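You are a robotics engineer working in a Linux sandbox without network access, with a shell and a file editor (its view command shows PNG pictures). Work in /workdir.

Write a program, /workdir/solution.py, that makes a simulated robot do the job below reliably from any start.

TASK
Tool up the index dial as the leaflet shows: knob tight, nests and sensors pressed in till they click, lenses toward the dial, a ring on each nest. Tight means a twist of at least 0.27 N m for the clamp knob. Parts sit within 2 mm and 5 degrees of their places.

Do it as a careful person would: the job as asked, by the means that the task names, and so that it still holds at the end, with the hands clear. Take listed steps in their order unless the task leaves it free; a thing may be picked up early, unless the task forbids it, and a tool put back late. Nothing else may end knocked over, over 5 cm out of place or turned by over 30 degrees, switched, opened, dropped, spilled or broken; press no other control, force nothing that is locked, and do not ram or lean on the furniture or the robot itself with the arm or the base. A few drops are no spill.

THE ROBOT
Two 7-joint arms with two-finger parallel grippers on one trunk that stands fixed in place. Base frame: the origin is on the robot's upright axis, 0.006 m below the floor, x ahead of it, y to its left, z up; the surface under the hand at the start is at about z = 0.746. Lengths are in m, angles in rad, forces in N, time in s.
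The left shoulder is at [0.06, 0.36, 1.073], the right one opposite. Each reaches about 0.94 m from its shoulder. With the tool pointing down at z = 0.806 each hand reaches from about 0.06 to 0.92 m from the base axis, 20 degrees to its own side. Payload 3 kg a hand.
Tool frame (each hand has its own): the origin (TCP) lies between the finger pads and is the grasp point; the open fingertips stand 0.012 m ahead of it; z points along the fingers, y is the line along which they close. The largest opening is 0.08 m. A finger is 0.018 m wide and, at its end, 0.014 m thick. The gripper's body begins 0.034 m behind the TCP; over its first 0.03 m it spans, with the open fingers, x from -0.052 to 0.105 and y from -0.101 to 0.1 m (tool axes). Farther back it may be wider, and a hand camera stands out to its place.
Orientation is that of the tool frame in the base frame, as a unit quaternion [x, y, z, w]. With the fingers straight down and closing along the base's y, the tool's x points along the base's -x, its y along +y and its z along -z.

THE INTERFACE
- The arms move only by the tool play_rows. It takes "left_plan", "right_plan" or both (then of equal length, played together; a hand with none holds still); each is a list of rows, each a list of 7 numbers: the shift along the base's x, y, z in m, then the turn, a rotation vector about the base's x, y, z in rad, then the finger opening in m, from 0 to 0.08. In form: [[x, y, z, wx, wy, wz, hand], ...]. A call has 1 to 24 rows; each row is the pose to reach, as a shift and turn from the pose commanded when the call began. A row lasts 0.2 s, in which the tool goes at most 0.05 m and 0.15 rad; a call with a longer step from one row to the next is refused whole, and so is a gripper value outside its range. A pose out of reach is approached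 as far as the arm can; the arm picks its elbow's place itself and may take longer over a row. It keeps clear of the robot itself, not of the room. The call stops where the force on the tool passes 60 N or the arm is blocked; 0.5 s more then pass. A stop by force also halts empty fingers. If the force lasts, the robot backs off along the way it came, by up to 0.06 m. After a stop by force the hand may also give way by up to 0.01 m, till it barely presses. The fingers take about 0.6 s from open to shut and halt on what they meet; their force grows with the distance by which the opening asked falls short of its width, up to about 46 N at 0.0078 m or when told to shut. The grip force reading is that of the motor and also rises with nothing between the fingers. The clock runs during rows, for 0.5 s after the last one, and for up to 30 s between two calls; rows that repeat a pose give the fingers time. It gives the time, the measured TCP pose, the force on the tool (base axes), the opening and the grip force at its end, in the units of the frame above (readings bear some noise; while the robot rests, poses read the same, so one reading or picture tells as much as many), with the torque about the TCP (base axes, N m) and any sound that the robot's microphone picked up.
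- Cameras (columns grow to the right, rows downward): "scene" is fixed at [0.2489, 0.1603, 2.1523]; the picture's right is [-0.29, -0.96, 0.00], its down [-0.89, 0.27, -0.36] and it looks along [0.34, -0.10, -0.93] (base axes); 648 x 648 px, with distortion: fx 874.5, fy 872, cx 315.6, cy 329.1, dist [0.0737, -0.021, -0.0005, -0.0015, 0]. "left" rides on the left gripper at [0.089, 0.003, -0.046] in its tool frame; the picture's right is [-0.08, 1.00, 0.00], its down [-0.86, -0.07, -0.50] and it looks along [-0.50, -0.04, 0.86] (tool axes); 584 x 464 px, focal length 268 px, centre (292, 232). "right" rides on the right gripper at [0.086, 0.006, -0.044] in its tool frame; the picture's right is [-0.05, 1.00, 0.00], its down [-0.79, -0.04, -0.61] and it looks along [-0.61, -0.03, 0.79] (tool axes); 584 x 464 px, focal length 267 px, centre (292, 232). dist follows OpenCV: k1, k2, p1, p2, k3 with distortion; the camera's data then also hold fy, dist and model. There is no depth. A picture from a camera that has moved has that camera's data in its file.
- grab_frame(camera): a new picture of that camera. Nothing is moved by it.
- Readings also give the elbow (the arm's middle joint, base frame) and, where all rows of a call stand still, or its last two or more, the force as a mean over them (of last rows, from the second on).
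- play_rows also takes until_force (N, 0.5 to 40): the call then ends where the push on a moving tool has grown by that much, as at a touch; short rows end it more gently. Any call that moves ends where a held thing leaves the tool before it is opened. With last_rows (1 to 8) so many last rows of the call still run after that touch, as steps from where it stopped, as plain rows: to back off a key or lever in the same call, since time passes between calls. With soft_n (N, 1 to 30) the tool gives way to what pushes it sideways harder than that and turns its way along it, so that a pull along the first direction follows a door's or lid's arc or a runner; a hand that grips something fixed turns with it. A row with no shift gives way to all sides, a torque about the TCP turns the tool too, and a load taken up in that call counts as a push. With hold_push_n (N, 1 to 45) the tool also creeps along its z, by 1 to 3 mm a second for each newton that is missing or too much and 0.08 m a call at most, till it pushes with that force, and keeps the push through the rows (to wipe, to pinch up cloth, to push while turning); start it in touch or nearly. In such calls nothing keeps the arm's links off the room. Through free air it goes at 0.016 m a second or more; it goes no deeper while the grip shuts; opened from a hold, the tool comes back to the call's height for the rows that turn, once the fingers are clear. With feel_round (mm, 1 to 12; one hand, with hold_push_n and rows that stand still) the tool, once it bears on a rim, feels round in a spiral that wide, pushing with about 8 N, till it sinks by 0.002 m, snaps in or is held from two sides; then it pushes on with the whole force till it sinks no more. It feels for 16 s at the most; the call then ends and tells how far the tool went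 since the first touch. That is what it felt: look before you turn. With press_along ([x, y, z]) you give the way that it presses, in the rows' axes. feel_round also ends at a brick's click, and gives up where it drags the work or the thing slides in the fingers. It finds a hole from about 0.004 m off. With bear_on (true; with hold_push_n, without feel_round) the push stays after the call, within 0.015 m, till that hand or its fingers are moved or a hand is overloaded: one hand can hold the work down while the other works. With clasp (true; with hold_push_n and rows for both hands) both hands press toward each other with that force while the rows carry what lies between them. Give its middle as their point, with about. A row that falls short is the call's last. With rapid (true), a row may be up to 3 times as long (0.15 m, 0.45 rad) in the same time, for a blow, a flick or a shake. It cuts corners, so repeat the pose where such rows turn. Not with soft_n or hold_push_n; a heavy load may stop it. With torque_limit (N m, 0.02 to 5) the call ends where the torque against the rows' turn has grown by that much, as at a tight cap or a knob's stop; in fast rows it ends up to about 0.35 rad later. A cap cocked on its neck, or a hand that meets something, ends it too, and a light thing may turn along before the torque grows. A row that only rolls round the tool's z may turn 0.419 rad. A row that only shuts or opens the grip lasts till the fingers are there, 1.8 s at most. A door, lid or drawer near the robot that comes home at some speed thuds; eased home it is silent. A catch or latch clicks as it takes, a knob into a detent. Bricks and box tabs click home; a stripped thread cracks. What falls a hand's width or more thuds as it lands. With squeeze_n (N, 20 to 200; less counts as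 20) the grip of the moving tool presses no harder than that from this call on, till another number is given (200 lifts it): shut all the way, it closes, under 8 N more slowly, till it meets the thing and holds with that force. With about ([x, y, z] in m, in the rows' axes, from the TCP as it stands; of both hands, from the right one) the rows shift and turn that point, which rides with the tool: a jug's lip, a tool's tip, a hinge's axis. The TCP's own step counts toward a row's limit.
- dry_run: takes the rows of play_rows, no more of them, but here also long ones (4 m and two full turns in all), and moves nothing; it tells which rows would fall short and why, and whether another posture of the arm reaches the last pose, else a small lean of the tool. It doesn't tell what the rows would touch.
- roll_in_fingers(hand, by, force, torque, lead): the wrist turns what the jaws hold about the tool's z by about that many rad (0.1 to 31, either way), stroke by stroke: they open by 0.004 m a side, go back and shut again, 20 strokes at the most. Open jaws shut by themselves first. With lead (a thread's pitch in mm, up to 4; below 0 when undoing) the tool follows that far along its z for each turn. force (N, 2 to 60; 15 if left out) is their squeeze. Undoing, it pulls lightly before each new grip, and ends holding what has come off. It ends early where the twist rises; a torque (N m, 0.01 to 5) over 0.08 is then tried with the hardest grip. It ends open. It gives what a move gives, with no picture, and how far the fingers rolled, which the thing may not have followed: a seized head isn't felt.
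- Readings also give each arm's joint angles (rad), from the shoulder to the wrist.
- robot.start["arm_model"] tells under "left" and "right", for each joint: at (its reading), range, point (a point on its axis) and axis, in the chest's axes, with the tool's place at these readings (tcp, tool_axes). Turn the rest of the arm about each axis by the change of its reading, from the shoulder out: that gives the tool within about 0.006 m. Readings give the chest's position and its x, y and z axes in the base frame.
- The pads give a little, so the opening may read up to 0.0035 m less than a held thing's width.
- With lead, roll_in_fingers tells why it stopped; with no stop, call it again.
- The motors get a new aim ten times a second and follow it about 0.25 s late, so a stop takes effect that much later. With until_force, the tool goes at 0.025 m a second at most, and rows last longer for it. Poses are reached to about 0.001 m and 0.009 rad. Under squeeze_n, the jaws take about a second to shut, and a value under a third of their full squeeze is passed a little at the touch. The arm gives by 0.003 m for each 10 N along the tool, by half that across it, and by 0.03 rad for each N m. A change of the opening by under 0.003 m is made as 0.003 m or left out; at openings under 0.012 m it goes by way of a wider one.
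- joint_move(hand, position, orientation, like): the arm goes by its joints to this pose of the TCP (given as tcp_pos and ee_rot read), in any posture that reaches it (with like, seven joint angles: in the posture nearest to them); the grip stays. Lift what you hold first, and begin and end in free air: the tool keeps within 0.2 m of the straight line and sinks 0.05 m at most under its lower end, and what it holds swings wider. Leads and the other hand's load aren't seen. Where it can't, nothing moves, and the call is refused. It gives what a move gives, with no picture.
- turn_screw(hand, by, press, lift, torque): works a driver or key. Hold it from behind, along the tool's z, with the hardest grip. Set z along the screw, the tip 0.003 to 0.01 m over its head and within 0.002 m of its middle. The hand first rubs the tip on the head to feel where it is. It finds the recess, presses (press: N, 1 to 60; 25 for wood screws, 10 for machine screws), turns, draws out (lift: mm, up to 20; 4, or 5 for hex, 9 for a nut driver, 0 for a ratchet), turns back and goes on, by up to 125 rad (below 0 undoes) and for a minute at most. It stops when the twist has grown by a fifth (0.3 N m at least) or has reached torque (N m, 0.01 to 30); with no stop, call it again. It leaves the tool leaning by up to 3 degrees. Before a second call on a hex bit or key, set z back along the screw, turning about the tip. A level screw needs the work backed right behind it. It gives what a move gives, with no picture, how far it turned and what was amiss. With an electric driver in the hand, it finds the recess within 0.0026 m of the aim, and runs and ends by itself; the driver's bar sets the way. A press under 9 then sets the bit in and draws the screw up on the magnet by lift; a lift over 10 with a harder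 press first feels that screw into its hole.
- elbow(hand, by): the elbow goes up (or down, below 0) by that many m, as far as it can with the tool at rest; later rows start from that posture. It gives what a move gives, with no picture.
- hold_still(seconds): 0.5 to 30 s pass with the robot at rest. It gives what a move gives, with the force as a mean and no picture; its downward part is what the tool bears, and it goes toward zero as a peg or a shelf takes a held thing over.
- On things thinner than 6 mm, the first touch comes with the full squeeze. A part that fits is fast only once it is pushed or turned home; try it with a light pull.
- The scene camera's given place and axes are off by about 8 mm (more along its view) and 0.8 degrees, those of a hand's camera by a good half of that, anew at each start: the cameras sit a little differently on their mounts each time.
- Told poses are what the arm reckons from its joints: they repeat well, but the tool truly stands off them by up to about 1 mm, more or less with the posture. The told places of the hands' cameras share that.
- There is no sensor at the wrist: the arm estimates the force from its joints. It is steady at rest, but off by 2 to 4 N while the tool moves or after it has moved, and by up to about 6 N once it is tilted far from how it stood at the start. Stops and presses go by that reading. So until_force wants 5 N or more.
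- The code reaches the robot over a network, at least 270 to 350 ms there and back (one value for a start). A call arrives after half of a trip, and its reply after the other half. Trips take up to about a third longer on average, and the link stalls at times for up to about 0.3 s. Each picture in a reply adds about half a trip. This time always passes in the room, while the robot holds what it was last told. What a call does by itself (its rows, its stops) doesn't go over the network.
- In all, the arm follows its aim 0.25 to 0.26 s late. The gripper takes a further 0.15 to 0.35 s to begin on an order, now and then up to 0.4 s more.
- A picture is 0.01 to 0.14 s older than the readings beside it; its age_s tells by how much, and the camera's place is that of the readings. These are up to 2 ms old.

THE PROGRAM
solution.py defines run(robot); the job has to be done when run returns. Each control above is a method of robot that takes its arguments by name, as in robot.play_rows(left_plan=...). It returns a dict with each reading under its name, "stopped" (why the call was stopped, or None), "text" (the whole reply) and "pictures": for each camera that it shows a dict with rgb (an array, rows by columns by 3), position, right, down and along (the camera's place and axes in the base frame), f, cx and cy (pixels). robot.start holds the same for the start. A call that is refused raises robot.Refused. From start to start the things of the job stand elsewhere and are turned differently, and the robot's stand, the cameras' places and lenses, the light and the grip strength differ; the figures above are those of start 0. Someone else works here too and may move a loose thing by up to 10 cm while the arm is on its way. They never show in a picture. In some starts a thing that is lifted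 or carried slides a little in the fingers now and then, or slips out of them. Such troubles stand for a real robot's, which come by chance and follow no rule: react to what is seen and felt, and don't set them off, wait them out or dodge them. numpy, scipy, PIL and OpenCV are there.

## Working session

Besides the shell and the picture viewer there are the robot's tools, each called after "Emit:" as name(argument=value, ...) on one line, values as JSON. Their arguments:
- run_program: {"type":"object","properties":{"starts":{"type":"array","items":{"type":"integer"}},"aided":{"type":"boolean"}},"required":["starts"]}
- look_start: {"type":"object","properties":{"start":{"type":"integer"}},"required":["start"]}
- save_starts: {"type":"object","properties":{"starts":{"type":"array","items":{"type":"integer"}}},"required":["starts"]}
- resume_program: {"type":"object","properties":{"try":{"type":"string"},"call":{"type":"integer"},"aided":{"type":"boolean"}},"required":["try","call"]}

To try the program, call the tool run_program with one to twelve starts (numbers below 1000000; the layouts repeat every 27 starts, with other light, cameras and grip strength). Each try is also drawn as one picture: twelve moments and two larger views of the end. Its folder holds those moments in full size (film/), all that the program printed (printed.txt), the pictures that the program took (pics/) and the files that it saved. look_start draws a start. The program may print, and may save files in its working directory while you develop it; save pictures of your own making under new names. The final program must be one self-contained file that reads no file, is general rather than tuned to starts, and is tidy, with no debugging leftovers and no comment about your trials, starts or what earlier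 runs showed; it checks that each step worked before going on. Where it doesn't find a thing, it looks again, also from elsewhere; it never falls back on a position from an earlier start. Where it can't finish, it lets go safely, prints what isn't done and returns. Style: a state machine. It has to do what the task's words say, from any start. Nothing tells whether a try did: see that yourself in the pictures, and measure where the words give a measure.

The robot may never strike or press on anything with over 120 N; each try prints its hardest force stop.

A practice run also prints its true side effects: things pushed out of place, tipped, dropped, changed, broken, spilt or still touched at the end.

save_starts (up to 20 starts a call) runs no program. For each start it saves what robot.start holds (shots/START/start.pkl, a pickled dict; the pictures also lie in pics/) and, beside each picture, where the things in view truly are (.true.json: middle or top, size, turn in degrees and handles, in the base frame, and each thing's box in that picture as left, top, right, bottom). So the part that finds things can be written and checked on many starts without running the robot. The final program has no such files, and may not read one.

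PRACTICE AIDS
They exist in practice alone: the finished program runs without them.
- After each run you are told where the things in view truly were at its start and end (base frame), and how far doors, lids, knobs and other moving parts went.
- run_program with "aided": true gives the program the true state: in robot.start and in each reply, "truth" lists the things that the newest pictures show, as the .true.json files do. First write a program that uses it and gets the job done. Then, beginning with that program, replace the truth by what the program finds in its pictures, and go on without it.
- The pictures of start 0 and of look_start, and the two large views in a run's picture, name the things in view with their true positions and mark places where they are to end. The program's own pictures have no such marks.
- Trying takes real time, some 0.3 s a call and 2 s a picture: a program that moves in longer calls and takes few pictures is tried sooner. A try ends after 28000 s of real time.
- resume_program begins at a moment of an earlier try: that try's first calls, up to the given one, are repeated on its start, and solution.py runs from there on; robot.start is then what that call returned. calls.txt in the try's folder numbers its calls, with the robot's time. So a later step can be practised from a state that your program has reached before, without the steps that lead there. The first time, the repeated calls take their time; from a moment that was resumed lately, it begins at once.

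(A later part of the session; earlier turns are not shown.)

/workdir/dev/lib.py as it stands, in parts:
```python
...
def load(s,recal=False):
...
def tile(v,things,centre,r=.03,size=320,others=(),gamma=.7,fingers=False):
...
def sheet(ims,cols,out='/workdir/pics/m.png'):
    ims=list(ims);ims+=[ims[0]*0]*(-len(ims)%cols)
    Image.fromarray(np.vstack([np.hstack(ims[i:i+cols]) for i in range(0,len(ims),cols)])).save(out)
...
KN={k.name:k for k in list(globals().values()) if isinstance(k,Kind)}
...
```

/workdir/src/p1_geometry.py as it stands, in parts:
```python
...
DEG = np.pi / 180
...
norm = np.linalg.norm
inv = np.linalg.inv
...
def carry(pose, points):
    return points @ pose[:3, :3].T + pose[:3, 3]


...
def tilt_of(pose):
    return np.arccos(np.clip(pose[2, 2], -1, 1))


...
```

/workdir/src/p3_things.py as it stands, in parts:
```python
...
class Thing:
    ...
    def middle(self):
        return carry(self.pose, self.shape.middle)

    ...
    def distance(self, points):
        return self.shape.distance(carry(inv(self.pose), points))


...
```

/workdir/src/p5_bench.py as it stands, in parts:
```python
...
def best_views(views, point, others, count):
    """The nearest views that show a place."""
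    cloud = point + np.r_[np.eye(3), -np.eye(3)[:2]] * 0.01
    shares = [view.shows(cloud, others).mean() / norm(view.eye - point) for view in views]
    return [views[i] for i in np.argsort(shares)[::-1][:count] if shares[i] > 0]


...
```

```bash
cd /workdir && cat src/p4_views.py src/p5_bench.py
```

```text
# ---------------------------------------------------------------------------
# Pictures of the hand cameras
# ---------------------------------------------------------------------------

SHADE_TINTS = np.zeros((7, 3))
SHADE_TINTS[[BLACK, YELLOW, WHITE]] = (-1, -1, -1), (1, 0.3, -1), (1, 1, 1)


def told_pose(picture):
    axes = np.c_[picture['right'], picture['down'], picture['along']]
    return pose_of(picture['position'], Rotation.from_matrix(axes).as_rotvec())


def sample(image, pixels):
    """The image's values at pixel positions of any layout."""
    flat = pixels.reshape(-1, 2).astype(np.float32)
    rows = np.resize(flat, (len(flat) // 256 + 1, 256, 2))
    values = cv2.remap(image, rows, None, cv2.INTER_LINEAR).reshape(-1, *image.shape[2:])
    return values[:len(flat)].reshape(pixels.shape[:-1] + image.shape[2:])


def ramp(values, zero, one):
    return np.clip((values - zero) / (one - zero), 0, 1)


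class Camera:
    """A hand camera: its told place on the tool, how far it sits off that, and its colour cast."""

    def __init__(self, tool, picture):
        self.mount = inv(tool) @ told_pose(picture)
        self.error = np.eye(4)
        self.gain, self.table_blue = np.ones(3), 0.4


class View:
    """One picture, with the place it was taken from."""

    def __init__(self, camera, picture, gap):
        self.camera, self.told = camera, told_pose(picture)
        self.pose = self.told @ camera.error
        self.focal = picture['f']
        self.centre = np.array([picture['cx'], picture['cy']]) - 0.5
        self.rgb = np.ascontiguousarray(picture['rgb'], np.uint8)
        self.smooth = cv2.GaussianBlur(self.rgb.astype(np.float32), (0, 0), 0.7)
        self.hand = hand_in_picture(round(gap, 3))

    @property
    def eye(self):
        return self.pose[:3, 3]

    @property
    def tool(self):
        return self.pose @ inv(self.camera.mount @ self.camera.error)

    def clear(self):
        """1 where the picture shows the room, 0 where it shows the hand."""
        height, width = self.rgb.shape[:2]
        pixels = np.stack(np.meshgrid(np.arange(2, width, 4), np.arange(2, height, 4)), -1)
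        rays = np.dstack([(pixels - self.centre) / self.focal, np.ones(pixels.shape[:2])])
        lens = self.camera.mount @ self.camera.error
        hidden = self.hand.hides(lens[:3, 3], carry(lens, rays.reshape(-1, 3)), 2.5 * MM)
        return cv2.resize(np.float32(~hidden).reshape(pixels.shape[:2]), (width, height))

    def shades(self):
        """For each shade, how much each pixel looks like it (0 to 1)."""
        red, green, blue = np.log((self.smooth + 3) * self.camera.gain).transpose(2, 0, 1)
        light = (red + green + blue) / 3
        bluish = ramp((blue - red) / self.camera.table_blue, 0.35, 0.65)
        yellow = ramp(np.minimum(red, green) - blue, 0.2, 0.4)
        black = ramp(light + 0.35 * bluish, 0, -0.3) * (1 - yellow)
        white = ramp(light, 0.15, 0.4) * (1 - yellow) * (1 - bluish)
        table = bluish * (1 - black)
        grey = (1 - bluish) * (1 - black) * (1 - yellow)
        return np.float32([1 - yellow, grey, black, yellow, white, 1 - yellow, table])

    def shade_at(self, points, shades):
        """How much the picture has the given shades where it shows these points."""
        height, width = self.rgb.shape[:2]
        pixels = np.clip(self.project(points), 0, [width - 1, height - 1])
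        pixels[..., 1] += shades * height
        return sample(self.shades.reshape(-1, width), pixels)

    def depth(self, points):
        return (points - self.eye) @ self.pose[:3, 2]

    def project(self, points):
        local = (points - self.eye) @ self.pose[:3, :3]
        return local[..., :2] / np.maximum(local[..., 2:], 1e-3) * self.focal + self.centre

    def shows(self, points, others=()):
        """Which points are in the picture and not behind the fingers or other things."""
        shown = (abs(self.project(points) - self.centre) < self.centre - 4).all(1)
        for shape, pose in [(self.hand, self.tool)] + [(t.shape, t.pose) for t in others]:
            towards = carry(pose, shape.middle) - self.eye
            along = unit(points - self.eye) @ towards
            near = shown & (towards @ towards - along ** 2 < shape.radius ** 2)
            if near.any():
                back = inv(pose)
                eye, local = carry(back, self.eye), carry(back, points[near])
                shown[near] = ~shape.hides(eye, local + unit(eye - local) * 2 * MM, 0.7 * MM)
        return shown

    def edges_of(self, thing, others):
        """A thing's edge points in this view: place, direction, way across and shade."""
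        points, along, outward, shades = thing.shape.edges_seen(carry(inv(thing.pose), self.eye))
        axes = thing.pose[:3, :3]
        points, along = carry(thing.pose, points), along @ axes.T
        across = unit(np.cross(along, points - self.eye))
        across *= np.sign((across * (outward @ axes.T)).sum(1))[:, None]
        shown = self.shows(points, others)
        return points[shown], along[shown], across[shown], shades[shown]

    def match_edges(self, thing, others, reach, shift):
        """Looks across each edge point, moved by a shift, for the picture's edge.

        Gives the points, their ways across, how far off the picture's edges lie,
        how clear these are (0 to 1) and the scatter to be expected.
        """
        points, along, across, shades = self.edges_of(thing, others)
        if len(points) == 0:
            return points, across, *np.zeros((3, 0))
        pixels = self.project(points + shift)
        tangent = unit(self.project(points + shift + along * MM) - pixels)
        normal = tangent[:, ::-1] * [1, -1]
        scale = ((self.project(points + shift + across * MM) - pixels) * normal).sum(1) / MM
        normal, scale = normal * np.sign(scale)[:, None], abs(scale)
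        count = int(np.clip(reach * np.median(scale), 2, 25)) + 2
        steps = np.arange(-count, count + 1.0)
        strips = sample(self.smooth, pixels[:, None, None] + normal[:, None, None] * steps[:, None]
                        + tangent[:, None, None] * np.array([-1.0, 0, 1])[:, None, None])
        profile = strips.mean(1)
        slope = profile[:, 2:] - profile[:, :-2]
        strength = norm(slope, axis=2)
        peak, before, after = strength[:, 1:-1], strength[:, :-2], strength[:, 2:]
        offsets = steps[2:-2] + (after - before) / np.maximum(4 * peak - 2 * (before + after), 1e-6)
        askew = norm(strips[:, 2] - strips[:, 0], axis=2)[:, 2:-2]
        contrast = np.maximum(peak - askew, 0) / (8 + 0.1 * profile[:, 2:-2].mean(2))
        wrong_way = np.einsum('nsc,nc->ns', slope[:, 1:-1], SHADE_TINTS[shades]) > 0
        contrast *= np.where(wrong_way, 0.15, 1) * ((peak >= before) & (peak > after))
        merit = np.sqrt(contrast) * np.exp(-(steps[2:-2] / (count - 1)) ** 2)
        best = np.arange(len(points)), merit.argmax(1)
        clarity = contrast[best] ** 2 / (1 + contrast[best] ** 2)
        offsets = np.where(clarity > 0, offsets[best], 0) / scale
        return points, across, offsets, clarity, np.hypot(0.5 / scale, 0.3 * MM)


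def fit_poses(freedoms, views, others, reaches=(4, 3, 2, 1.2)):
    """Moves things so that their edges lie on those in the views.

    Freedoms tell for each thing how far it may well be off along (mm) and about (degrees)
    the base axes, reaches how far (mm) each round looks. The first view's place is taken as
    told, the others may be a little off. Gives each thing's share of edge points found.
    """
    things = list(freedoms)
    firsts = [(thing.pose, thing.middle) for thing in things]
    spreads = np.r_[(np.array(list(freedoms.values())) * np.repeat([MM, DEG], 3)).ravel(),
                    np.zeros(3), np.full(3 * len(views) - 3, 0.6 * MM)]
    prior = np.diag(1 / (spreads + 1e-6) ** 2)
    shifts = np.zeros((len(views), 3))
    for reach in np.array(reaches) * MM:
        found = []
        for (i, thing), (j, view) in itertools.product(enumerate(things), enumerate(views)):
            points, across, *match = view.match_edges(
                thing, others + things[:i] + things[i + 1:], reach, shifts[j])
            slopes = np.zeros((len(points), len(spreads) // 3, 3))
            slopes[:, 2 * i] = slopes[:, 2 * len(things) + j] = across
            slopes[:, 2 * i + 1] = np.cross(points - thing.middle, across)
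            found.append((np.full(len(points), i), slopes.reshape(-1, len(spreads)), *match))
        owners, slopes, offsets, clarity, scatter = map(np.concatenate, zip(*found))
        gone = np.r_[np.ravel([(thing.middle - middle, turn_between(pose, thing.pose))
                               for thing, (pose, middle) in zip(things, firsts)]), shifts.ravel()]
        step = np.zeros(len(spreads))
        for width in (0.8, 0.5, 0.3, 0.2):
            misses = (offsets - slopes @ step) / np.hypot(width * reach, scatter)
            weighted = slopes.T * (0.1 * clarity / scatter ** 2 / (1 + misses ** 2) ** 2)
            step = np.linalg.solve(weighted @ slopes + prior, weighted @ offsets - prior @ gone)
        for thing, (shift, turn) in zip(things, step[:6 * len(things)].reshape(-1, 2, 3)):
            thing.pose = pose_of(thing.middle + shift, turn) @ shifted(thing.pose, -thing.middle)
        shifts += step[6 * len(things):].reshape(-1, 3)
    support = clarity * np.exp(-((offsets - slopes @ step) / scatter) ** 2 / 4)
    return [support[owners == i].sum() / ((owners == i).sum() + 5) for i in range(len(things))]


def fit_pose(thing, views, others, freedom, reaches=(4, 3, 2, 1.2)):
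    return fit_poses({thing: freedom}, views, others, reaches)[0] if views else 0.0


def tcp_seen_by(camera, views):
    """Where the TCP lies in a camera's frame, from the open pads in its views."""
    own = [view for view in views if view.camera is camera]
    blend = copy.copy(own[0])
    blend.smooth = np.mean([view.smooth for view in own], axis=0)
    blend.pose, blend.hand = camera.mount @ camera.error, Shape(PALM)
    pads = Thing(PADS, np.eye(4))
    fit_pose(pads, [blend], [], (3, 3, 3, 0, 0, 0), (2.5, 1.5, 1))
    return carry(inv(blend.pose), pads.pose[:3, 3])


def calibrate(cameras, views):
    """Finds how the cameras truly sit, from the pads and from features that views share.

    Gives the places of these features.
    """
    finder, matcher = cv2.SIFT_create(1200, contrastThreshold=0.015), cv2.BFMatcher()
    rays, looks = [], []
    for view in views:
        marks, look = finder.detectAndCompute(cv2.cvtColor(view.rgb, cv2.COLOR_RGB2GRAY), None)
        pixels = np.array([mark.pt for mark in marks]) - 0.25
        rays.append(np.c_[(pixels - view.centre) / view.focal, np.ones(len(marks))])
        looks.append(np.sqrt(look / look.sum(1, keepdims=True)))
    matches = [((i, j), (rays[i][best.queryIdx], rays[j][best.trainIdx]))
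               for i, j in itertools.combinations(range(len(views)), 2)
               if norm(views[i].eye - views[j].eye) > 0.03
               for best, second in matcher.knnMatch(looks[i], looks[j], k=2)
               if best.distance < 0.7 * second.distance]
    pairs, sights = map(np.array, zip(*matches))
    focal = np.mean([view.focal for view in views])

    def sight_lines(errors):
        for camera, error in zip(cameras, errors.reshape(-1, 2, 3)):
            camera.error = pose_of(*error)
        for view in views:
            view.pose = view.told @ view.camera.error
        poses = np.array([view.pose for view in views])[pairs]
        axes = poses[..., :3, :3]
        return poses[..., :3, 3], np.einsum('npij,npj->npi', axes, sights), axes

    def misses(errors):
        eyes, lines, axes = sight_lines(errors)
        planes = np.cross((eyes[:, 1] - eyes[:, 0])[:, None], lines[:, ::-1])
        slopes = np.einsum('npi,npij->npj', planes, axes[..., :2])
        return focal * (planes[:, 0] * lines[:, 0]).sum(1) / norm(slopes, axis=(1, 2))

    def all_misses(errors):
        feature_misses = misses(errors)
        pad_misses = [carry(c.mount @ c.error, tcp) / MM for c, tcp in zip(cameras, tcps)]
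        return np.r_[feature_misses, np.repeat(pad_misses, 60), errors * 30]

    errors, tcps = np.zeros(6 * len(cameras)), []
    for limit, scatter in ((15, 4), (8, 1.5), (4, 0.5)):
        keep = (abs(misses(errors)) < limit) & (norm(sights[:, 0] - sights[:, 1], axis=1) > 0.015)
        pairs, sights = pairs[keep], sights[keep]
        errors = least_squares(all_misses, errors, loss='cauchy', f_scale=scatter, x_scale=0.01).x
        eyes, lines, _ = sight_lines(errors)
        tcps = [tcp_seen_by(camera, views) for camera in cameras if scatter < 2]
    crossing = np.cross(lines[:, 0], lines[:, 1])
    depths = (np.cross(eyes[:, 1] - eyes[:, 0], lines[:, 1]) * crossing).sum(1)
    depths /= (crossing ** 2).sum(1)
    good = (abs(misses(errors)) < 1) & (norm(crossing, axis=1) > 0.15) & (depths > 0)
    return (eyes[:, 0] + lines[:, 0] * depths[:, None])[good]


# ---------------------------------------------------------------------------
# What stands where on the table
# ---------------------------------------------------------------------------

CELL = 3 * MM
CELLS = np.stack(np.broadcast_arrays(*np.ogrid[0.05:1.15:CELL, -0.9:0.9:CELL], 0), axis=-1)
TABLE_HEIGHTS = np.arange(0.72, 0.77, 0.004)
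SHELF_HEIGHTS = np.array([0, 11, 24, 48, 70, 92]) * MM
BELIEVED = 0.25


class Trouble(Exception):
    """A step didn't work."""


def from_above(view, image, height):
    """An image laid on the level plane at a height, and where that plane is seen."""
    plane = np.c_[Y * CELL, X * CELL, CELLS[0, 0] + Z * height - view.eye]
    lens = np.array([[view.focal, 0, view.centre[0]], [0, view.focal, view.centre[1]], Z])
    laid, seen = (cv2.warpPerspective(source, lens @ view.pose[:3, :3].T @ plane,
                                      CELLS.shape[1::-1], flags=cv2.WARP_INVERSE_MAP | 1)
                  for source in (image, view.clear))
    ahead = CELLS @ view.pose[:3, 2] + view.depth(Z * height) > 0.03
    return laid, cv2.erode(np.uint8(ahead & (seen > 0.99)), None) > 0


def edge_map(views, height):
    """The edges that the views agree on at a height, as complex numbers of twice their angle."""
    total, count = 0, 2
    for view in views:
        image, seen = from_above(view, view.smooth, height)
        slope = cv2.Sobel(image, cv2.CV_32F, 0, 1) + 1j * cv2.Sobel(image, cv2.CV_32F, 1, 0)
        edges = (slope ** 2).sum(2)
        total, count = total + seen * edges / (abs(edges) + 80 ** 2), count + seen
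    return np.complex64(total / count)


def votes(grid, points, weights):
    """For each cell, the weighted sum of the grid's values at these offsets from it."""
    offsets = np.round(points[:, :2] / CELL).astype(int)
    border = abs(offsets).max()
    padded, (rows, columns) = np.pad(grid, border), grid.shape
    return sum(padded[i:i + rows, j:j + columns] * weight
               for (i, j), weight in zip(offsets + border, weights.astype(grid.dtype))).real


def footprints(things):
    """1 in the cells that lie under these things, 0 elsewhere."""
    grid = np.zeros(CELLS.shape[:2], np.float32)
    for thing in things:
        cells = np.int32(np.round((thing.points - CELLS[0, 0])[:, 1::-1] / CELL))
        cv2.fillConvexPoly(grid, cv2.convexHull(cells.copy()), 1)
    return grid


def best_views(views, point, others, count):
    """The nearest views that show a place."""
    cloud = point + np.r_[np.eye(3), -np.eye(3)[:2]] * 0.01
    shares = [view.shows(cloud, others).mean() / norm(view.eye - point) for view in views]
    return [views[i] for i in np.argsort(shares)[::-1][:count] if shares[i] > 0]


def colour_match(thing, views, others, shifts=np.zeros((1, 3))):
    """For each shift of a thing: how right its faces' shades are, and how they end at its outline."""
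    faces, weights, outlines = [], [], []
    for view in views:
        points, shades, facing = thing.shape.skin_seen(carry(inv(thing.pose), view.eye))
        points = carry(thing.pose, points)
        faces.append(view.shade_at(points + shifts[:, None], shades))
        weights.append(facing * view.shows(points, others))
        points, _, across, shades = view.edges_of(thing, others)
        points, across, shades = (values[shades != METAL] for values in (points, across, shades))
        inside, outside = (view.shade_at(points + across * step + shifts[:, None], shades)
                           for step in (-2.5 * MM, 2.5 * MM))
        outlines.append(inside - outside)
    faces, weights, outlines = np.hstack(faces), np.hstack(weights), np.hstack(outlines)
    return faces @ weights / (weights.sum() + 1), outlines.sum(1) / (outlines.shape[1] + 5)


def tell_twins_apart(thing, views, others):
    """Turns a part the way round in which its details, such as pins and lens, agree best."""
    def agreement(pose):
        total, weights = np.full(7, 2.0), np.full(7, 4.0)
        for view in views:
            points, shades, facing = thing.shape.skin_seen(carry(inv(pose), view.eye))
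            points = carry(pose, points)
            weight = facing * view.shows(points, others) * (0.2 / view.depth(thing.middle)) ** 2
            total += np.bincount(shades, weight * view.shade_at(points, shades), 7)
            weights += np.bincount(shades, weight, 7)
        return (total / weights).sum()

    if thing.kind.twins:
        thing.pose = max([thing.pose, *(thing.pose @ thing.kind.twins)], key=agreement)


def settle(part):
    """Takes a part that is nearly level for level, and turns a round one's y axis level."""
    pose = part.pose
    if part.kind.either_way_up and pose[2, 2] < 0:
        pose = pose @ pose_of(2 * part.shape.middle[2] * Z, X * np.pi)
    if part.kind.is_round:
        pose = pose @ turn_by(Z, bearing(pose[2]))
    upward = max([*pose[:3, :3].T, *-pose[:3, :3].T], key=lambda axis: axis[2])
    if upward[2] > np.cos(5 * DEG):
        pose = pose_of(part.middle, swing(upward, Z)) @ shifted(pose, -part.middle)
    part.pose = pose


class Bench:
    """The table and the things that are known to be on it."""

    def __init__(self, cameras, views):
        self.things = []
        edges_at = functools.lru_cache(None)(lambda step: edge_map(views, step * 2 * MM))
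        self.edges_at = lambda height: edges_at(round(height / 2 / MM))
        rim = np.array([heading(angle * DEG) for angle in range(0, 360, 6)])
        turns = (rim[:, 0] - 1j * rim[:, 1]) ** 2
        self.height = max(TABLE_HEIGHTS,
                          key=lambda z: votes(self.edges_at(z + 8 * MM), rim * 0.095, turns).max())
        for camera in cameras:
            self.balance_colours(camera, [view for view in views if view.camera is camera])
        self.bare = self.share_of(TABLE, views, self.height + 4 * MM)
        patches, _ = cv2.findContours(cv2.erode(np.uint8(self.bare > 0.55), None, iterations=2),
                                      cv2.RETR_EXTERNAL, cv2.CHAIN_APPROX_SIMPLE)
        outline = cv2.convexHull(max(patches, key=cv2.contourArea))
        top = cv2.fillConvexPoly(np.zeros(self.bare.shape, np.uint8), outline, 1)
        self.inland = cv2.distanceTransform(top, cv2.DIST_L2, 3) * CELL

    def balance_colours(self, camera, views):
        """Takes the pads for grey and the table's brightness for the unit."""
        pads = np.array([(9, y, z) for y in (-46, -44, 44, 46) for z in range(-3, 8)]) * MM
        grey = np.mean([sample(view.smooth, view.project(carry(view.tool, pads)))
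                        for view in views], axis=(0, 1)) + 3
        laid = [from_above(view, view.smooth, self.height) for view in views]
        colours = np.log((np.concatenate([image[seen][::7] for image, seen in laid]) + 3) / grey)
        table = np.median(colours[colours[:, 2] - colours[:, 0] > 0.18], axis=0)
        camera.gain, camera.table_blue = 1 / grey / np.exp(table.mean()), table[2] - table[0]

    @staticmethod
    def share_of(shade, views, height):
        """For each cell, the share of views in which it has a shade at a height."""
        laid = [from_above(view, view.shades[shade], height) for view in views]
        return np.float32(sum(image * seen for image, seen in laid)
                          / (sum(seen for _, seen in laid) + 0.3))

    def others(self, *but):
        return [thing for thing in self.things if thing not in but]

    def find_large(self, kind, views):
        """The likeliest place of a large thing that stands on the table, and the belief in it."""
        covered = (1 - self.bare) * (self.inland > 0) * (1 - footprints(self.things))
        guesses = []
        for attitude in kind.lies:
            pose = shifted(attitude, Z * (self.height - carry(attitude, kind.shape.points)[:, 2].min()))
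            points = carry(pose, kind.shape.edges[:, 0])
            faces = kind.shape.edges[:, 1:] @ attitude[:3, :3].T
            along = unit(np.cross(faces[:, 0], faces[:, 1]))
            rims = np.flatnonzero((abs(along[:, 2]) < 0.1) & (faces[..., 2].max(1) > 0.4)
                                  & (points[:, 2] < self.height + 0.066))
            rims = rims[::len(rims) // 60]
            score = votes(covered, points[::len(points) // 25] * 0.8, np.full(25, 0.02))
            for height in np.unique(points[rims, 2].round(4)):
                rim = rims[points[rims, 2].round(4) == height]
                turns = (along[rim, 1] + 1j * along[rim, 0]) ** 2 / len(rims)
                score += votes(self.edges_at(height), points[rim], turns)
            guesses.append((score.max(), shifted(pose, CELLS.reshape(-1, 3)[score.argmax()])))
        found = []
        for _, pose in sorted(guesses, key=lambda guess: -guess[0])[:6]:
            thing = Thing(kind, pose)
            near = best_views(views, thing.middle, self.things, 8)
            found.append((fit_pose(thing, near, self.things, (9, 9, 3, 0, 0, 5), (7, 4, 2, 1.5)),
                          thing))
        return max(found, key=lambda pair: pair[0])

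    def gap_under(self, points, others):
        """How near some points come to the table or the other things; below 0 if they lie in them."""
        return min([points[:, 2].min() - self.height] + [
            thing.distance(points).min() for thing in others
            if norm(thing.middle - points[0]) < thing.shape.radius + 0.06])

    def spots(self, kind, views):
        """Places where the views agree on a patch of a part's shade and size, the best first."""
        telling = kind.shape.skin[kind.shape.skin_shades == kind.shade, 0]
        radius = norm(telling[:, :2], axis=1).max()
        wider = cv2.getStructuringElement(cv2.MORPH_ELLIPSE, (int(3 * radius / CELL) | 1,) * 2)
        alike = [thing for thing in self.things if kind.shade in thing.shape.skin_shades]
        unknown = 1 - 0.6 * cv2.dilate(footprints(alike), None, iterations=2)
        peaks = []
        for shelf in self.height + SHELF_HEIGHTS:
            for height in (7 * MM, telling[:, 2].mean()):
                share = self.share_of(kind.shade, views, shelf + height)
                patch = cv2.GaussianBlur(share, (0, 0), 0.5 * radius / CELL)
                if kind is RING:
                    patch = votes(share, telling[::5], np.full(len(telling), 5 / len(telling)))
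                patch = cv2.morphologyEx(patch, cv2.MORPH_TOPHAT, wider) * unknown
                tops = (patch == cv2.dilate(patch, None)) & (patch > 0.08) & (self.inland > 0)
                peaks += [(value, cell + Z * shelf, height)
                          for value, cell in zip(patch[tops], CELLS[tops])]
        spots = []
        for _, foot, height in sorted(peaks, key=lambda peak: -peak[0]):
            spot = foot + Z * height
            if (all(norm(spot - other) > 0.02 for other in spots)
                    and self.gap_under(foot[None], self.things) < 0.015
                    and self.gap_under(spot[None], self.things) > 0
                    and all(norm(spot - thing.middle) > 0.02 for thing in self.things
                            if thing.kind.shade != METAL)):
                spots.append(spot)
                yield spot

    def belief(self, thing, views, others, freedom=(5, 5, 5, 12, 12, 12)):
        """Fits a part to the views and tells how well it then agrees with them (0 to 1)."""
        edges = fit_pose(thing, views, others, freedom)
        faces, outline = colour_match(thing, views, others)
        gap = self.gap_under(thing.points, others)
        resting = ramp(gap, 12 * MM, 3 * MM) * ramp(gap, -14 * MM, -9 * MM)
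        alone = all(norm(thing.middle - other.middle) > 0.012 for other in others
                    if other.kind.shade == thing.kind.shade != METAL)
        return edges * np.sqrt(faces[0] * max(outline[0], 0)) * resting * alone

    def locate(self, kind, spot, views, others):
        """The likeliest pose of a small part near a spot, and the belief in it."""
        others = [t for t in others if norm(t.middle - spot) < t.shape.radius + 0.12]
        views = best_views(views, spot, others, 7)
        if not views:
            return 0, None
        telling = kind.shape.skin[kind.shape.skin_shades == kind.shade, 0].mean(0)
        shifts = np.array(list(itertools.product(np.arange(-8, 9, 4) * MM, repeat=3)))
        guesses = []
        for attitude in kind.lies:
            thing = Thing(kind, shifted(attitude, spot - carry(attitude, telling)))
            thing.pose[2, 3] += max(0, self.height + 8 * MM - thing.points[:, 2].min())
            scores = sum(colour_match(thing, views[:4], others, shifts))
            thing.pose = shifted(thing.pose, shifts[scores.argmax()])
            guesses.append((scores.max(), thing))
        guesses[1:] = sorted(guesses[1:], key=lambda guess: -guess[0])[:len(guesses) // 8]
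        belief, thing = max([(self.belief(thing, views, others), thing) for _, thing in guesses],
                            key=lambda pair: pair[0])
        if belief > BELIEVED:
            tell_twins_apart(thing, views, others)
            belief = self.belief(thing, views, others)
            settle(thing)
        return belief, thing

    def find_small(self, kind, views, wanted):
        """Adds up to so many parts of a kind that the views show and that aren't known yet."""
        for spot in itertools.islice(self.spots(kind, views), 12 + 3 * wanted if wanted else 0):
            belief, thing = self.locate(kind, spot, views, self.things)
            if belief > BELIEVED:
                self.things.append(thing)
                wanted -= 1
                if wanted == 0:
                    break
```

```bash
cd /workdir && cat src/p6_arm.py dev/lib.py dev/t12.py dev/t13.py dev/t14.py dev/collect.py; cat solution.py | head -5
```

```text
# ---------------------------------------------------------------------------
# An arm with its hand and camera
# ---------------------------------------------------------------------------

UPPER_ARM, FOREARM, FOREARM_KINK = 0.3266, 0.3928, 0.211
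WRIST_OFFSET, HAND_LENGTH = 0.088, 0.207
TWIST_MIDDLE, TWIST_SPAN = -0.785, 2.86
GIVE_ALONG, GIVE_ACROSS = 0.33 * MM, 0.15 * MM  # for each newton on the tool
PAD_GIVE = 1.3 * MM
TOUCH = 8


class Arm:
    def __init__(self, robot, name):
        self.robot, self.name = robot, name
        self.side = 1 if name == 'left' else -1
        self.shoulder = np.add(robot.start['chest position'],
                               robot.start['arm_model'][name]['point'][0])
        self.load, self.load_pose, self.clicked = None, None, False
        self.read(robot.start)
        self.aim, self.opening = self.pose, OPEN
        self.camera = Camera(self.pose, robot.start['pictures'][name])
        self.body = body_shape(self.camera.mount)
        self.parking = shifted(FINGERS_DOWN, self.shoulder + [0.22, 0.26 * self.side, 0])

    def read(self, reply):
        self.pose = pose_of(reply[f'{self.name}_tcp_pos'],
                            Rotation.from_quat(reply[f'{self.name}_ee_rot']).as_rotvec())
        self.gap = reply[f'{self.name}_finger_gap']
        self.force = np.array(reply[f'{self.name}_wrist_force'])
        self.torque = np.array(reply[f'{self.name}_torque'])
        self.clicked |= 'snap' in reply['text'] or 'click' in reply['text']
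        if self.load:
            self.load.pose = self.pose @ self.load_pose

    def things(self, pose=None):
        """The hand as obstacles."""
        pose = self.pose if pose is None else pose
        return [Thing(Kind('hand', shape), pose)
                for shape in (self.body, fingers_shape(round(self.gap, 3)))]

    def posture(self, poses):
        """For tool poses, with the elbow up: the wrist's distance and its roll, bend and twist."""
        across, closing, along, places = poses[:, :3].transpose(2, 0, 1)
        flange = places - along * HAND_LENGTH - self.shoulder
        forearm = unit(flange * [1, 1, 0])
        for _ in range(3):
            offset = unit(forearm - along * dot(forearm, along)[:, None])
            wrist = flange - offset * WRIST_OFFSET
            stretch, line = norm(wrist, axis=1), unit(wrist)
            dip = FOREARM_KINK + np.arccos(np.clip(
                (stretch ** 2 + FOREARM ** 2 - UPPER_ARM ** 2) / (2 * stretch * FOREARM), -1, 1))
            sideways = unit(np.cross(Z, line))
            forearm = line * np.cos(dip)[:, None] + np.cross(sideways, line) * np.sin(dip)[:, None]
        roll = np.arctan2(dot(along, sideways), dot(along, np.cross(sideways, forearm)))
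        twist = -self.side * np.arctan2(dot(offset, closing), -dot(offset, across))
        bend = np.arccos(np.clip(dot(forearm, along), -1, 1))
        return stretch, roll, bend, TWIST_MIDDLE + wrap(twist - TWIST_MIDDLE)

    def strain(self, poses, spare=1.0):
        """How awkward tool poses are for the arm; infinite where too little is to spare."""
        stretch, roll, bend, twist = self.posture(np.reshape(poses, (-1, 4, 4)))
        reserves = np.array([(UPPER_ARM + FOREARM - stretch) / 0.008, (stretch - 0.22) / 0.02,
                             (2.0 - abs(roll)) / 0.15, (bend - 0.15) / 0.08, (2.9 - bend) / 0.15,
                             (TWIST_SPAN - abs(twist - TWIST_MIDDLE)) / 0.2])
        cost = (0.6 / np.maximum(reserves, 0.5)).sum(0)
        return np.where(reserves.min(0) > spare, cost, np.inf)

    def path(self, *corners, pace=0.04):
        """Poses from the aim on by way of the corners, turning the way the wrist can."""
        poses = np.array([self.aim, *corners])
        states = []
        for pose, twist in zip(poses, self.posture(poses)[3]):
            lean = swing(-Z, pose[:3, 2])
            yaw = bearing(-(pose_of(turn=-lean) @ pose)[:3, 0])
            rough_yaw = bearing(pose[:3, 3] - self.shoulder) + self.side * twist
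            states.append(np.r_[pose[:3, 3], lean, rough_yaw + wrap(yaw - rough_yaw)])
        steps = []
        for first, last in zip(states, states[1:]):
            change = last - first
            count = max(norm(change[:3]) / pace, (norm(change[3:6]) + abs(change[6])) / 0.14)
            if count > 1e-3:
                steps += steps[-1:] + list(np.linspace(first, last, int(count) + 2)[1:])
        return [pose_of(step[:3], step[3:6]) @ turn_by(Z, step[6]) @ FINGERS_DOWN for step in steps]

    def play(self, poses, **options):
        """Goes through the poses. Tells whether a touch that was asked for ended the move."""
        for first in range(0, len(poses), 20):
            batch = poses[first:first + 20]
            rows = [[*(pose - self.aim)[:3, 3], *turn_between(self.aim, pose), self.opening]
                    for pose in batch]
            reply = self.robot.play_rows(**{f'{self.name}_plan': np.array(rows).tolist()}, **options)
            self.read(reply)
            start, self.aim = self.aim, batch[-1]
            touched = 'as was asked' in (reply['stopped'] or '')
            if touched and 'until_force' in options:
                way = unit((self.aim - start)[:3, 3])
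                self.aim = shifted(self.aim, way * (way @ (self.pose - self.aim)[:3, 3]))
            elif reply['stopped'] or 'out of reach' in reply['text']:
                self.aim = self.pose
            self.check_load()
            if touched:
                return True
            if reply['stopped'] or norm((self.aim - batch[-1])[:3, 3]) > 5 * MM:
                raise Trouble(f'the {self.name} arm stopped short: {reply["stopped"]}')
        return False

    def check_load(self):
        if self.load and self.gap < 3 * MM:
            raise Trouble(f'the {self.load.kind.name} left the {self.name} hand')

    def go(self, *corners):
        """Moves through free air."""
        self.play(self.path(*corners, pace=0.025 if self.load else 0.04))
        drift = (self.pose - self.aim)[:3, 3]
        share = 1 if norm(drift) > 2 * MM else 0.2
        turned = pose_of(turn=turn_between(self.aim, self.pose) * share) @ self.aim
        self.aim = put_at(turned, self.aim[:3, 3] + drift * share)

    def feel_to(self, goal, force=TOUCH):
        """Moves slowly in a straight line. Tells whether it touched something on the way."""
        return self.play(self.path(goal, pace=0.006), until_force=force)

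    def set_opening(self, opening):
        if abs(opening - self.opening) > 1e-4:
            self.opening = opening
            self.play([self.aim])

    def push_down(self, force, rest, done=lambda: False):
        """Pushes down in small steps, giving way sideways, till a force or a condition is met."""
        for _ in range(30):
            load = self.force - rest
            if load[2] > force - 1.5 or done():
                return
            sideways = np.clip(load - np.clip(load, -1.5, 1.5), -7, 7) * [1, 1, 0] * GIVE_ACROSS
            self.play([shifted(self.aim, sideways - Z * min(force - load[2], 8) * GIVE_ALONG)])

    def ease_off(self):
        """Takes the aim back to where the tool is, so that it pushes no more."""
        self.play(self.path(put_at(self.aim, self.pose[:3, 3])))

    def let_go(self, room):
        self.load = None
        self.set_opening(min(self.gap + room, OPEN))

    def look(self):
        picture = self.robot.grab_frame(camera=self.name)['pictures'][self.name]
        return View(self.camera, picture, self.gap)
"""exec'd library for offline work:  from lib import *"""
import os
os.environ.setdefault('OMP_NUM_THREADS','1');os.environ.setdefault('OPENBLAS_NUM_THREADS','1')
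import glob,pickle,sys,time
from PIL import Image
for _f in sorted(glob.glob('/workdir/src/p*.py')): exec(compile(open(_f).read(),_f,'exec'))
np.set_printoptions(precision=2,suppress=True,linewidth=200)
def tool_of(o,n): return pose_of(o[n+'_tcp_pos'],Rotation.from_quat(o[n+'_ee_rot']).as_rotvec())
def load(s,recal=False):
    D=pickle.load(open(f'/workdir/data/s{s}.pkl','rb'));st=D['start']
    C={n:Camera(tool_of(st,n),st['pictures'][n]) for n in('left','right')}
    V=[]
    for n,tag,o,p,t in D['log']:
        v=View(C[n],p,o[n+'_finger_gap']);v.tag=tag;v.arm=n;V.append(v)
    f=f'/workdir/data/c{s}.pkl'
    if recal or not os.path.exists(f):
        P=calibrate(list(C.values()),[v for v in V if v.tag!='hover']);pickle.dump(([c.error for c in C.values()],P),open(f,'wb'))
    E,P=pickle.load(open(f,'rb'))
    for c,e in zip(C.values(),E): c.error=e
    for v in V: v.pose=v.told@v.camera.error
    T={}
    for t in st['truth']+[t for l in D['log'] for t in l[4]]: T.setdefault((t['name'],tuple(np.round(t['centre'],2))),t)
    return V,C,P,list(T.values())
def tile(v,things,centre,r=.03,size=320,others=(),gamma=.7,fingers=False):
    u=v.project(centre);r=r*v.focal/v.depth(centre);k=size/2/r
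    M=np.array([[-1/k,0,u[0]+r],[0,-1/k,u[1]+r]]);im=cv2.warpAffine(v.rgb,M,(size,size),flags=cv2.INTER_CUBIC|cv2.WARP_INVERSE_MAP)
    im=(255*(im/255.)**gamma).astype(np.uint8)
    def dots(P,c):
        for p in (u+r-v.project(P))*k: cv2.circle(im,(int(p[0]*16),int(p[1]*16)),14,c,-1,cv2.LINE_AA,4)
    for t in things: dots(v.edges_of(t,[o for o in list(things)+list(others) if o is not t])[0],(255,0,0))
    if fingers: dots(carry(v.tool,v.hand.edges_seen(carry(inv(v.tool),v.eye))[0]),(0,255,0))
    return im
def sheet(ims,cols,out='/workdir/pics/m.png'):
    ims=list(ims);ims+=[ims[0]*0]*(-len(ims)%cols)
    Image.fromarray(np.vstack([np.hstack(ims[i:i+cols]) for i in range(0,len(ims),cols)])).save(out)
def load5():
    log=sum([pickle.load(open(f'/workdir/runs/00{i}_start5/log.pkl','rb')) for i in(5,7,6)],[])
    C={};V=[]
    for n,o,p in log:
        if n not in C: C[n]=Camera(tool_of(o,n),p)
        v=View(C[n],p,o[n+'_finger_gap']);v.arm=n;v.o=o;V.append(v)
    f='/workdir/data/c5.pkl'
    if not os.path.exists(f):
        calibrate(list(C.values()),[v for v in V[:50] if v.o[v.arm+'_finger_gap']>.079]);pickle.dump([c.error for c in C.values()],open(f,'wb'))
    for c,e in zip(C.values(),pickle.load(open(f,'rb'))): c.error=e
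    for v in V: v.pose=v.told@v.camera.error
    return V,C
def six(p): return np.r_[p[:3,3],turn_between(np.eye(4),p)]*1000
KK={'dial plate':PLATE,'pull dowel':DOWEL,'thick washer':WASHER,'sample ring':RING,'ring sensor':SENSOR,'clamp knob':KNOB,'ring nest':NEST}
def from_truth(t):
    k=KK[t['name']];R=turn_by(Z,t['yaw']*DEG)
    if k is SENSOR: R=turn_by(Z,(t['yaw']-90)*DEG)@turn_by(Y,np.pi/2)
    if k is PLATE: R=R@turn_by(Z,np.pi/2)
    return Thing(k,pose_of(t['centre'])@R@pose_of(-k.shape.middle))
def tune(make,x,cases,steps=(.8,.4,.2),fixed=()):
    x=np.array(x,float)
    def score(x):
        sh=Shape(*make(*x));r=[]
        for th,vs,free in cases:
            t=Thing(th.kind,th.pose);t.shape=sh;r.append(fit_pose(t,vs,[],free,(2,1.2)))
        return np.mean(r)
    best=first=score(x)
    for st in steps:
        for i in range(len(x)):
            for d in(st,-st):
                moved=False
                while True:
                    y=x.copy();y[i]+=d
                    q=score(y)
                    if q<=best+2e-4: break
                    x,best,moved=y,q,True
                if moved: break
    return x,first,best
def topview(V,z,things=(),scale=.66,label=''):
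    import warnings;warnings.simplefilter('ignore');A=[]
    for v in V:
        a,m=from_above(v,v.smooth,z+.008);a[~m]=np.nan;A.append(a)
    im=(255*(np.nan_to_num(np.nanmedian(A,0))/255)**.8).astype(np.uint8);im=cv2.resize(im,None,fx=scale,fy=scale,interpolation=cv2.INTER_AREA if scale<1 else cv2.INTER_CUBIC)
    col={'nest':(255,0,255),'dowel':(0,255,0),'knob':(0,255,255),'washer':(255,255,255)}
    for t in things:
        c=np.int32(((t.points-CELLS[0,0])[:,1::-1]/CELL+.5)*scale*16-8).copy();cv2.polylines(im,[cv2.convexHull(c)],True,col.get(t.kind.name,(255,0,0)),1,cv2.LINE_AA,4)
    im=np.ascontiguousarray(im[::-1,::-1]);cv2.putText(im,label,(3,15),0,.5,(255,255,0),1);return im
KN={k.name:k for k in list(globals().values()) if isinstance(k,Kind)}
def bench(s):
    V,C,P,T=load(s);B=Bench(C.values(),[v for v in V if v.tag=='survey']);B.things=[Thing(KN[n],p) for n,p in pickle.load(open('/workdir/data/large.pkl','rb'))[s]];B.height=B.things[0].pose[2,3]
    return V,B,T
from lib import *
from multiprocessing import Pool
cv2.setNumThreads(1)
def f(s):
    V,C,P,T=load(s);V=[v for v in V if v.tag=='survey'];t0=time.time();B=Bench(C.values(),V);r=f'{s} z {B.height:.3f} {T[0]["foot_top_z"][0]} {time.time()-t0:.0f}s'
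    for k in(INDEXER,PLATE,LEAFLET,RING_TRAY,NEST_TRAY,RACK):
        q,t=B.find_large(k,V);B.things.append(t)
        if k is INDEXER: B.height=t.pose[2,3]
        r+=f' | {q:.2f} {(t.points[:,2].min()-T[0]["foot_top_z"][0])*1000:.1f}'
        if k is PLATE: r+=f' y{wrap(2*(bearing(t.pose[:3,0])-(90+[a for a in T if a["name"]=="dial plate"][0]["yaw"])*DEG))/2/DEG:.1f}'
    return r+f' {time.time()-t0:.0f}s',topview(V,B.height,B.things,label=str(s)),[(t.kind.name,t.pose) for t in B.things]
R=Pool(2).map(f,range(54,81))
for r in R: print(r[0])
sheet([r[1] for r in R],5);pickle.dump({s:r[2] for s,r in zip(range(54,81),R)},open('../data/large.pkl','wb'))
from lib import *
from multiprocessing import Pool
cv2.setNumThreads(1)
def f(s):
    V,B,T=bench(s);V=[v for v in V if v.tag!='hover'];t0=time.time();r=f'{s}';ims=[]
    for k,n in((RING,6),(SENSOR,2),(WASHER,1),(KNOB,1),(NEST,6),(DOWEL,2)):
        good=[];bad=[0]
        for p in itertools.islice(B.spots(k,V),25):
            q,t=B.locate(k,p,V,B.things)
            if q>BELIEVED: B.things.append(t);good.append(q)
            else: bad.append(q)
            if len(good)==n: break
        r+=f' | {k.name[0]} {min(good+[1]):.2f} #{len(bad)-1} ({max(bad):.2f})'+'!'*(len(good)<n)
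    err=[(min([norm(t.middle-a['centre']) for t in B.things if t.kind is KK[a['name']]]+[1])*1000,a['name']) for a in T if a['name'] in KK]
    for a in T:
        if a['name']=='ring sensor':
            t=min([t for t in B.things if t.kind is SENSOR],key=lambda t:norm(t.middle-a['centre']));r+=f" [{wrap(bearing(t.pose[:3,2])-(a['yaw']-90)*DEG)/DEG:.0f} {t.pose[2,0]:.1f}]"
    return r+' e %.1f %s'%max(err)+f' {time.time()-t0:.0f}s',topview(V,B.height,B.things,label=str(s)),[(t.kind.name,t.pose) for t in B.things]
S=eval(sys.argv[1]);R=Pool(2).map(f,S,1)
for r in R: print(r[0])
sheet([r[1] for r in R],5)
if len(S)==27: pickle.dump({s:r[2] for s,r in zip(S,R)},open('../data/all.pkl','wb'))
from lib import *
A=pickle.load(open('../data/all.pkl','rb'));ims=[]
for s,name in ((79,'clamp knob'),(70,'clamp knob'),(54,'ring sensor'),(72,'ring nest'),(68,'thick washer'),(64,'ring nest')):
    V,C,P,T=load(s);th=[Thing(KN[n],p) for n,p in A[s]]
    d,a=max([(min(norm(t.middle-a['centre']) for t in th if t.kind is KK[name]),i) for i,a in enumerate(T) if a['name']==name]);a=T[a];c=np.array(a['centre']);print(s,a)
    if s==64: c=carry(th[4].pose,np.array([.029,.058,.025])*(1 if th[4].pose[0,0]<0 else [-1,-1,1]))
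    near=[t for t in th[6:] if norm(t.middle-c)<.03]
    for t in near: print((t.middle-c)*1000,tilt_of(t.pose)/DEG)
    ims+=[tile(v,near,c,.04,240) for v in best_views([v for v in V if v.tag!='hover'],c,th[:6],7)]+[tile(best_views(V,c,th[:6],1)[0],near,c,.04,240)]
sheet(ims,8)
import pickle
def told_pose(picture):
    pose=pose_of(picture['position']);pose[:3,:3]=Rotation.from_matrix(np.c_[picture['right'],picture['down'],picture['along']]).as_matrix();return pose
class Arm:
    def __init__(s,robot,name):
        s.robot=robot;s.name=name;s.side=1 if name=='left' else -1;s.shoulder=np.array([.06,.36*s.side,1.073]);s.read(robot.start);s.aim=s.pose;s.g=.08
        s.mount=inv(s.pose)@told_pose(robot.start['pictures'][name])
    def read(s,o):
        s.o={k:v for k,v in o.items() if k not in('pictures','left','right','scene')};s.pose=pose_of(o[s.name+'_tcp_pos'],Rotation.from_quat(o[s.name+'_ee_rot']).as_rotvec())
    def split(s,p):
        lean=swing(-Z,p[:3,2]);yaw=bearing(-(pose_of(turn=-lean)@p)[:3,0]);mid=bearing(p[:3,3]-s.shoulder)-s.side*np.pi/4
        return np.r_[p[:3,3],lean,mid+wrap(yaw-mid)]
    def go(s,goal):
        a,b=s.split(s.aim),s.split(goal);d=b-a;n=int(max(norm(d[:3])/.045,(norm(d[3:6])+abs(d[6]))/.14))+1
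        P=[pose_of(q[:3],q[3:6])@turn_by(Z,q[6])@FINGERS_DOWN for q in np.linspace(a,b,n+1)[1:]]
        for i in range(0,n,20):
            rows=[[*(p[:3,3]-s.aim[:3,3]),*turn_between(s.aim,p),s.g] for p in P[i:i+20]]
            o=s.robot.play_rows(**{s.name+'_plan':np.array(rows).tolist()});s.read(o);s.aim=P[i:i+20][-1]
            if o['stopped'] or norm(s.aim[:3,3]-s.pose[:3,3])>.004: MSG.append((s.name,goal[:3,3].round(3),o['text']));s.aim=s.pose;break
LOG=[];MSG=[]
def run(robot):
    arms=[Arm(robot,'left'),Arm(robot,'right')];mid=(arms[0].pose[1,3]+arms[1].pose[1,3])/2
    T=robot.start['truth'];plate=[t for t in T if t['name']=='dial plate'][0];z=plate['foot_top_z'][0];pc=np.array(plate['centre'])
    rc=np.mean([t['centre'] for t in T if t['name']=='sample ring'],0);ey=unit((pc-rc)*[1,1,0]);ex=np.cross(ey,Z);B=(pc+rc)/2-ex*.06;B[2]=z+.05
    def shot(A,tag):
        o=robot.grab_frame(camera=A.name);LOG.append((A.name,tag,A.o,o['pictures'][A.name],o['truth']))
    def park(A): A.go(pose_of([.28,.62*A.side,1.08])@FINGERS_DOWN)
    park(arms[1])
    for A in arms:
        for x,y,h,yaw,pitch in [(.58,.10,1.15,70,15),(.60,.15,1.12,0,30),(.33,.12,1.13,0,20),(.40,.25,1.10,-30,55),(.33,.42,1.13,-20,20),(.58,.50,1.12,-90,25)]:
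            A.go(eye_pose([x,mid+y*A.side,h],yaw*DEG*A.side,pitch*DEG)@inv(A.mount));shot(A,'survey')
        for yaw,pitch in ((-95,35),(-20,25)):
            e=eye_pose(B,bearing(ex)+yaw*DEG*A.side,pitch*DEG);A.go(shifted(e,-e[:3,2]*.21)@inv(A.mount));shot(A,'base')
        for t in T:
            c=np.array(t['centre'])
            if (c[1]>0)==(A.side>0) and (t['name']=='ring sensor' or t['tilt']>3):
                d=(c-A.shoulder)*[1,1,0];p=A.shoulder+unit(d)*min(norm(d),.79);p[2]=z+(.125 if norm((c-B)[:2])<.2 else .09)
                A.g=.04;A.go(pose_of(p+Z*.08,Z*bearing(d))@FINGERS_DOWN);A.go(pose_of(p,Z*bearing(d))@FINGERS_DOWN);shot(A,'hover');A.go(shifted(A.aim,Z*.08))
        if A.side>0: A.go(put_at(A.aim,[*A.aim[:2,3],1.0]));park(A)
    pickle.dump(dict(start=robot.start,log=LOG,msg=MSG),open('log.pkl','wb'))
import itertools

import cv2
import numpy as np
from scipy.optimize import least_squares
```

View /workdir/start0/pics/000_scene.png

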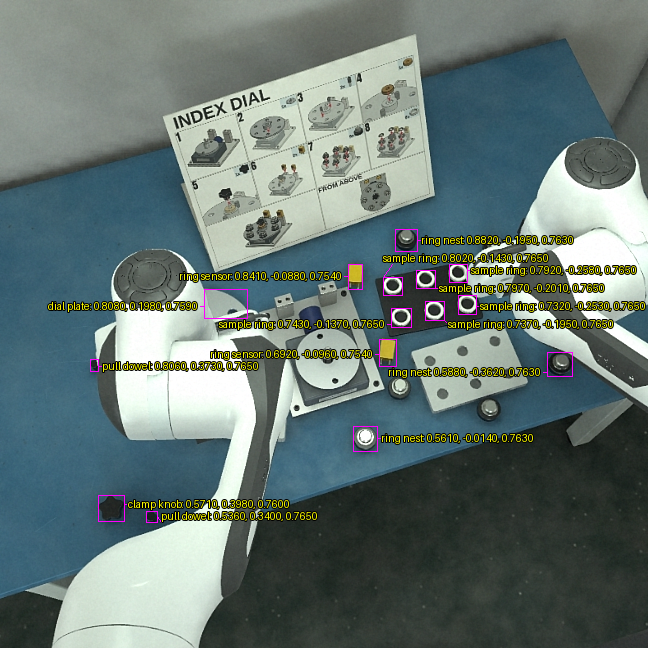

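```bash
cd /workdir/dev && cat > t15.py <<'E'
from lib import *
A=pickle.load(open('../data/all.pkl','rb'));ims=[]
for s in range(54,81):
    V,C,P,T=load(s);th=[Thing(KN[n],p) for n,p in A[s]]
    for t in th:
        if t.kind is DOWEL:
            d=min(norm(t.middle-a['centre']) for a in T if a['name']=='pull dowel')
            if d>.005:
                o=min([o for o in th if o is not t],key=lambda o:o.distance(t.middle[None])[0])
                print(s,round(d*1000),carry(inv(th[0].pose),t.middle)*1000,round(tilt_of(t.pose)/DEG),o.kind.name,len([a for a in T if a['name']=='pull dowel']))
                ims+=[tile(v,[t],t.middle,.04,200) for v in best_views([v for v in V if v.tag!='hover'],t.middle,th[:6],3)]
sheet(ims,9)
E
python t15.py
```

```text
54 169 [124.04 193.84  17.06] 51 dial plate 2
55 324 [117.08 226.31  14.08] 47 dial plate 2
60 106 [ 98.07 235.32  14.07] 46 dial plate 2
61 301 [100.36 222.95  17.64] 48 dial plate 2
62 194 [ 61.89 192.01  17.85] 51 dial plate 2
63 247 [ 77.61 218.97  17.82] 46 dial plate 2
64 149 [ 83.94 203.2   17.86] 53 dial plate 2
65 211 [ 60.13 210.71  15.31] 53 dial plate 2
66 142 [ 43.59 215.42  16.7 ] 48 dial plate 2
70 257 [128.47 236.79  12.76] 48 dial plate 2
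71 227 [ 86.9  215.88  16.6 ] 48 dial plate 2
72 153 [104.72 220.92  17.33] 51 dial plate 2
73 247 [ 44.   200.84  17.54] 49 dial plate 2
75 216 [ 40.3  253.05  12.17] 47 dial plate 2
78 200 [106.99 248.8   16.43] 49 dial plate 2
79 203 [ 72.01 216.37  17.76] 47 dial plate 2
```

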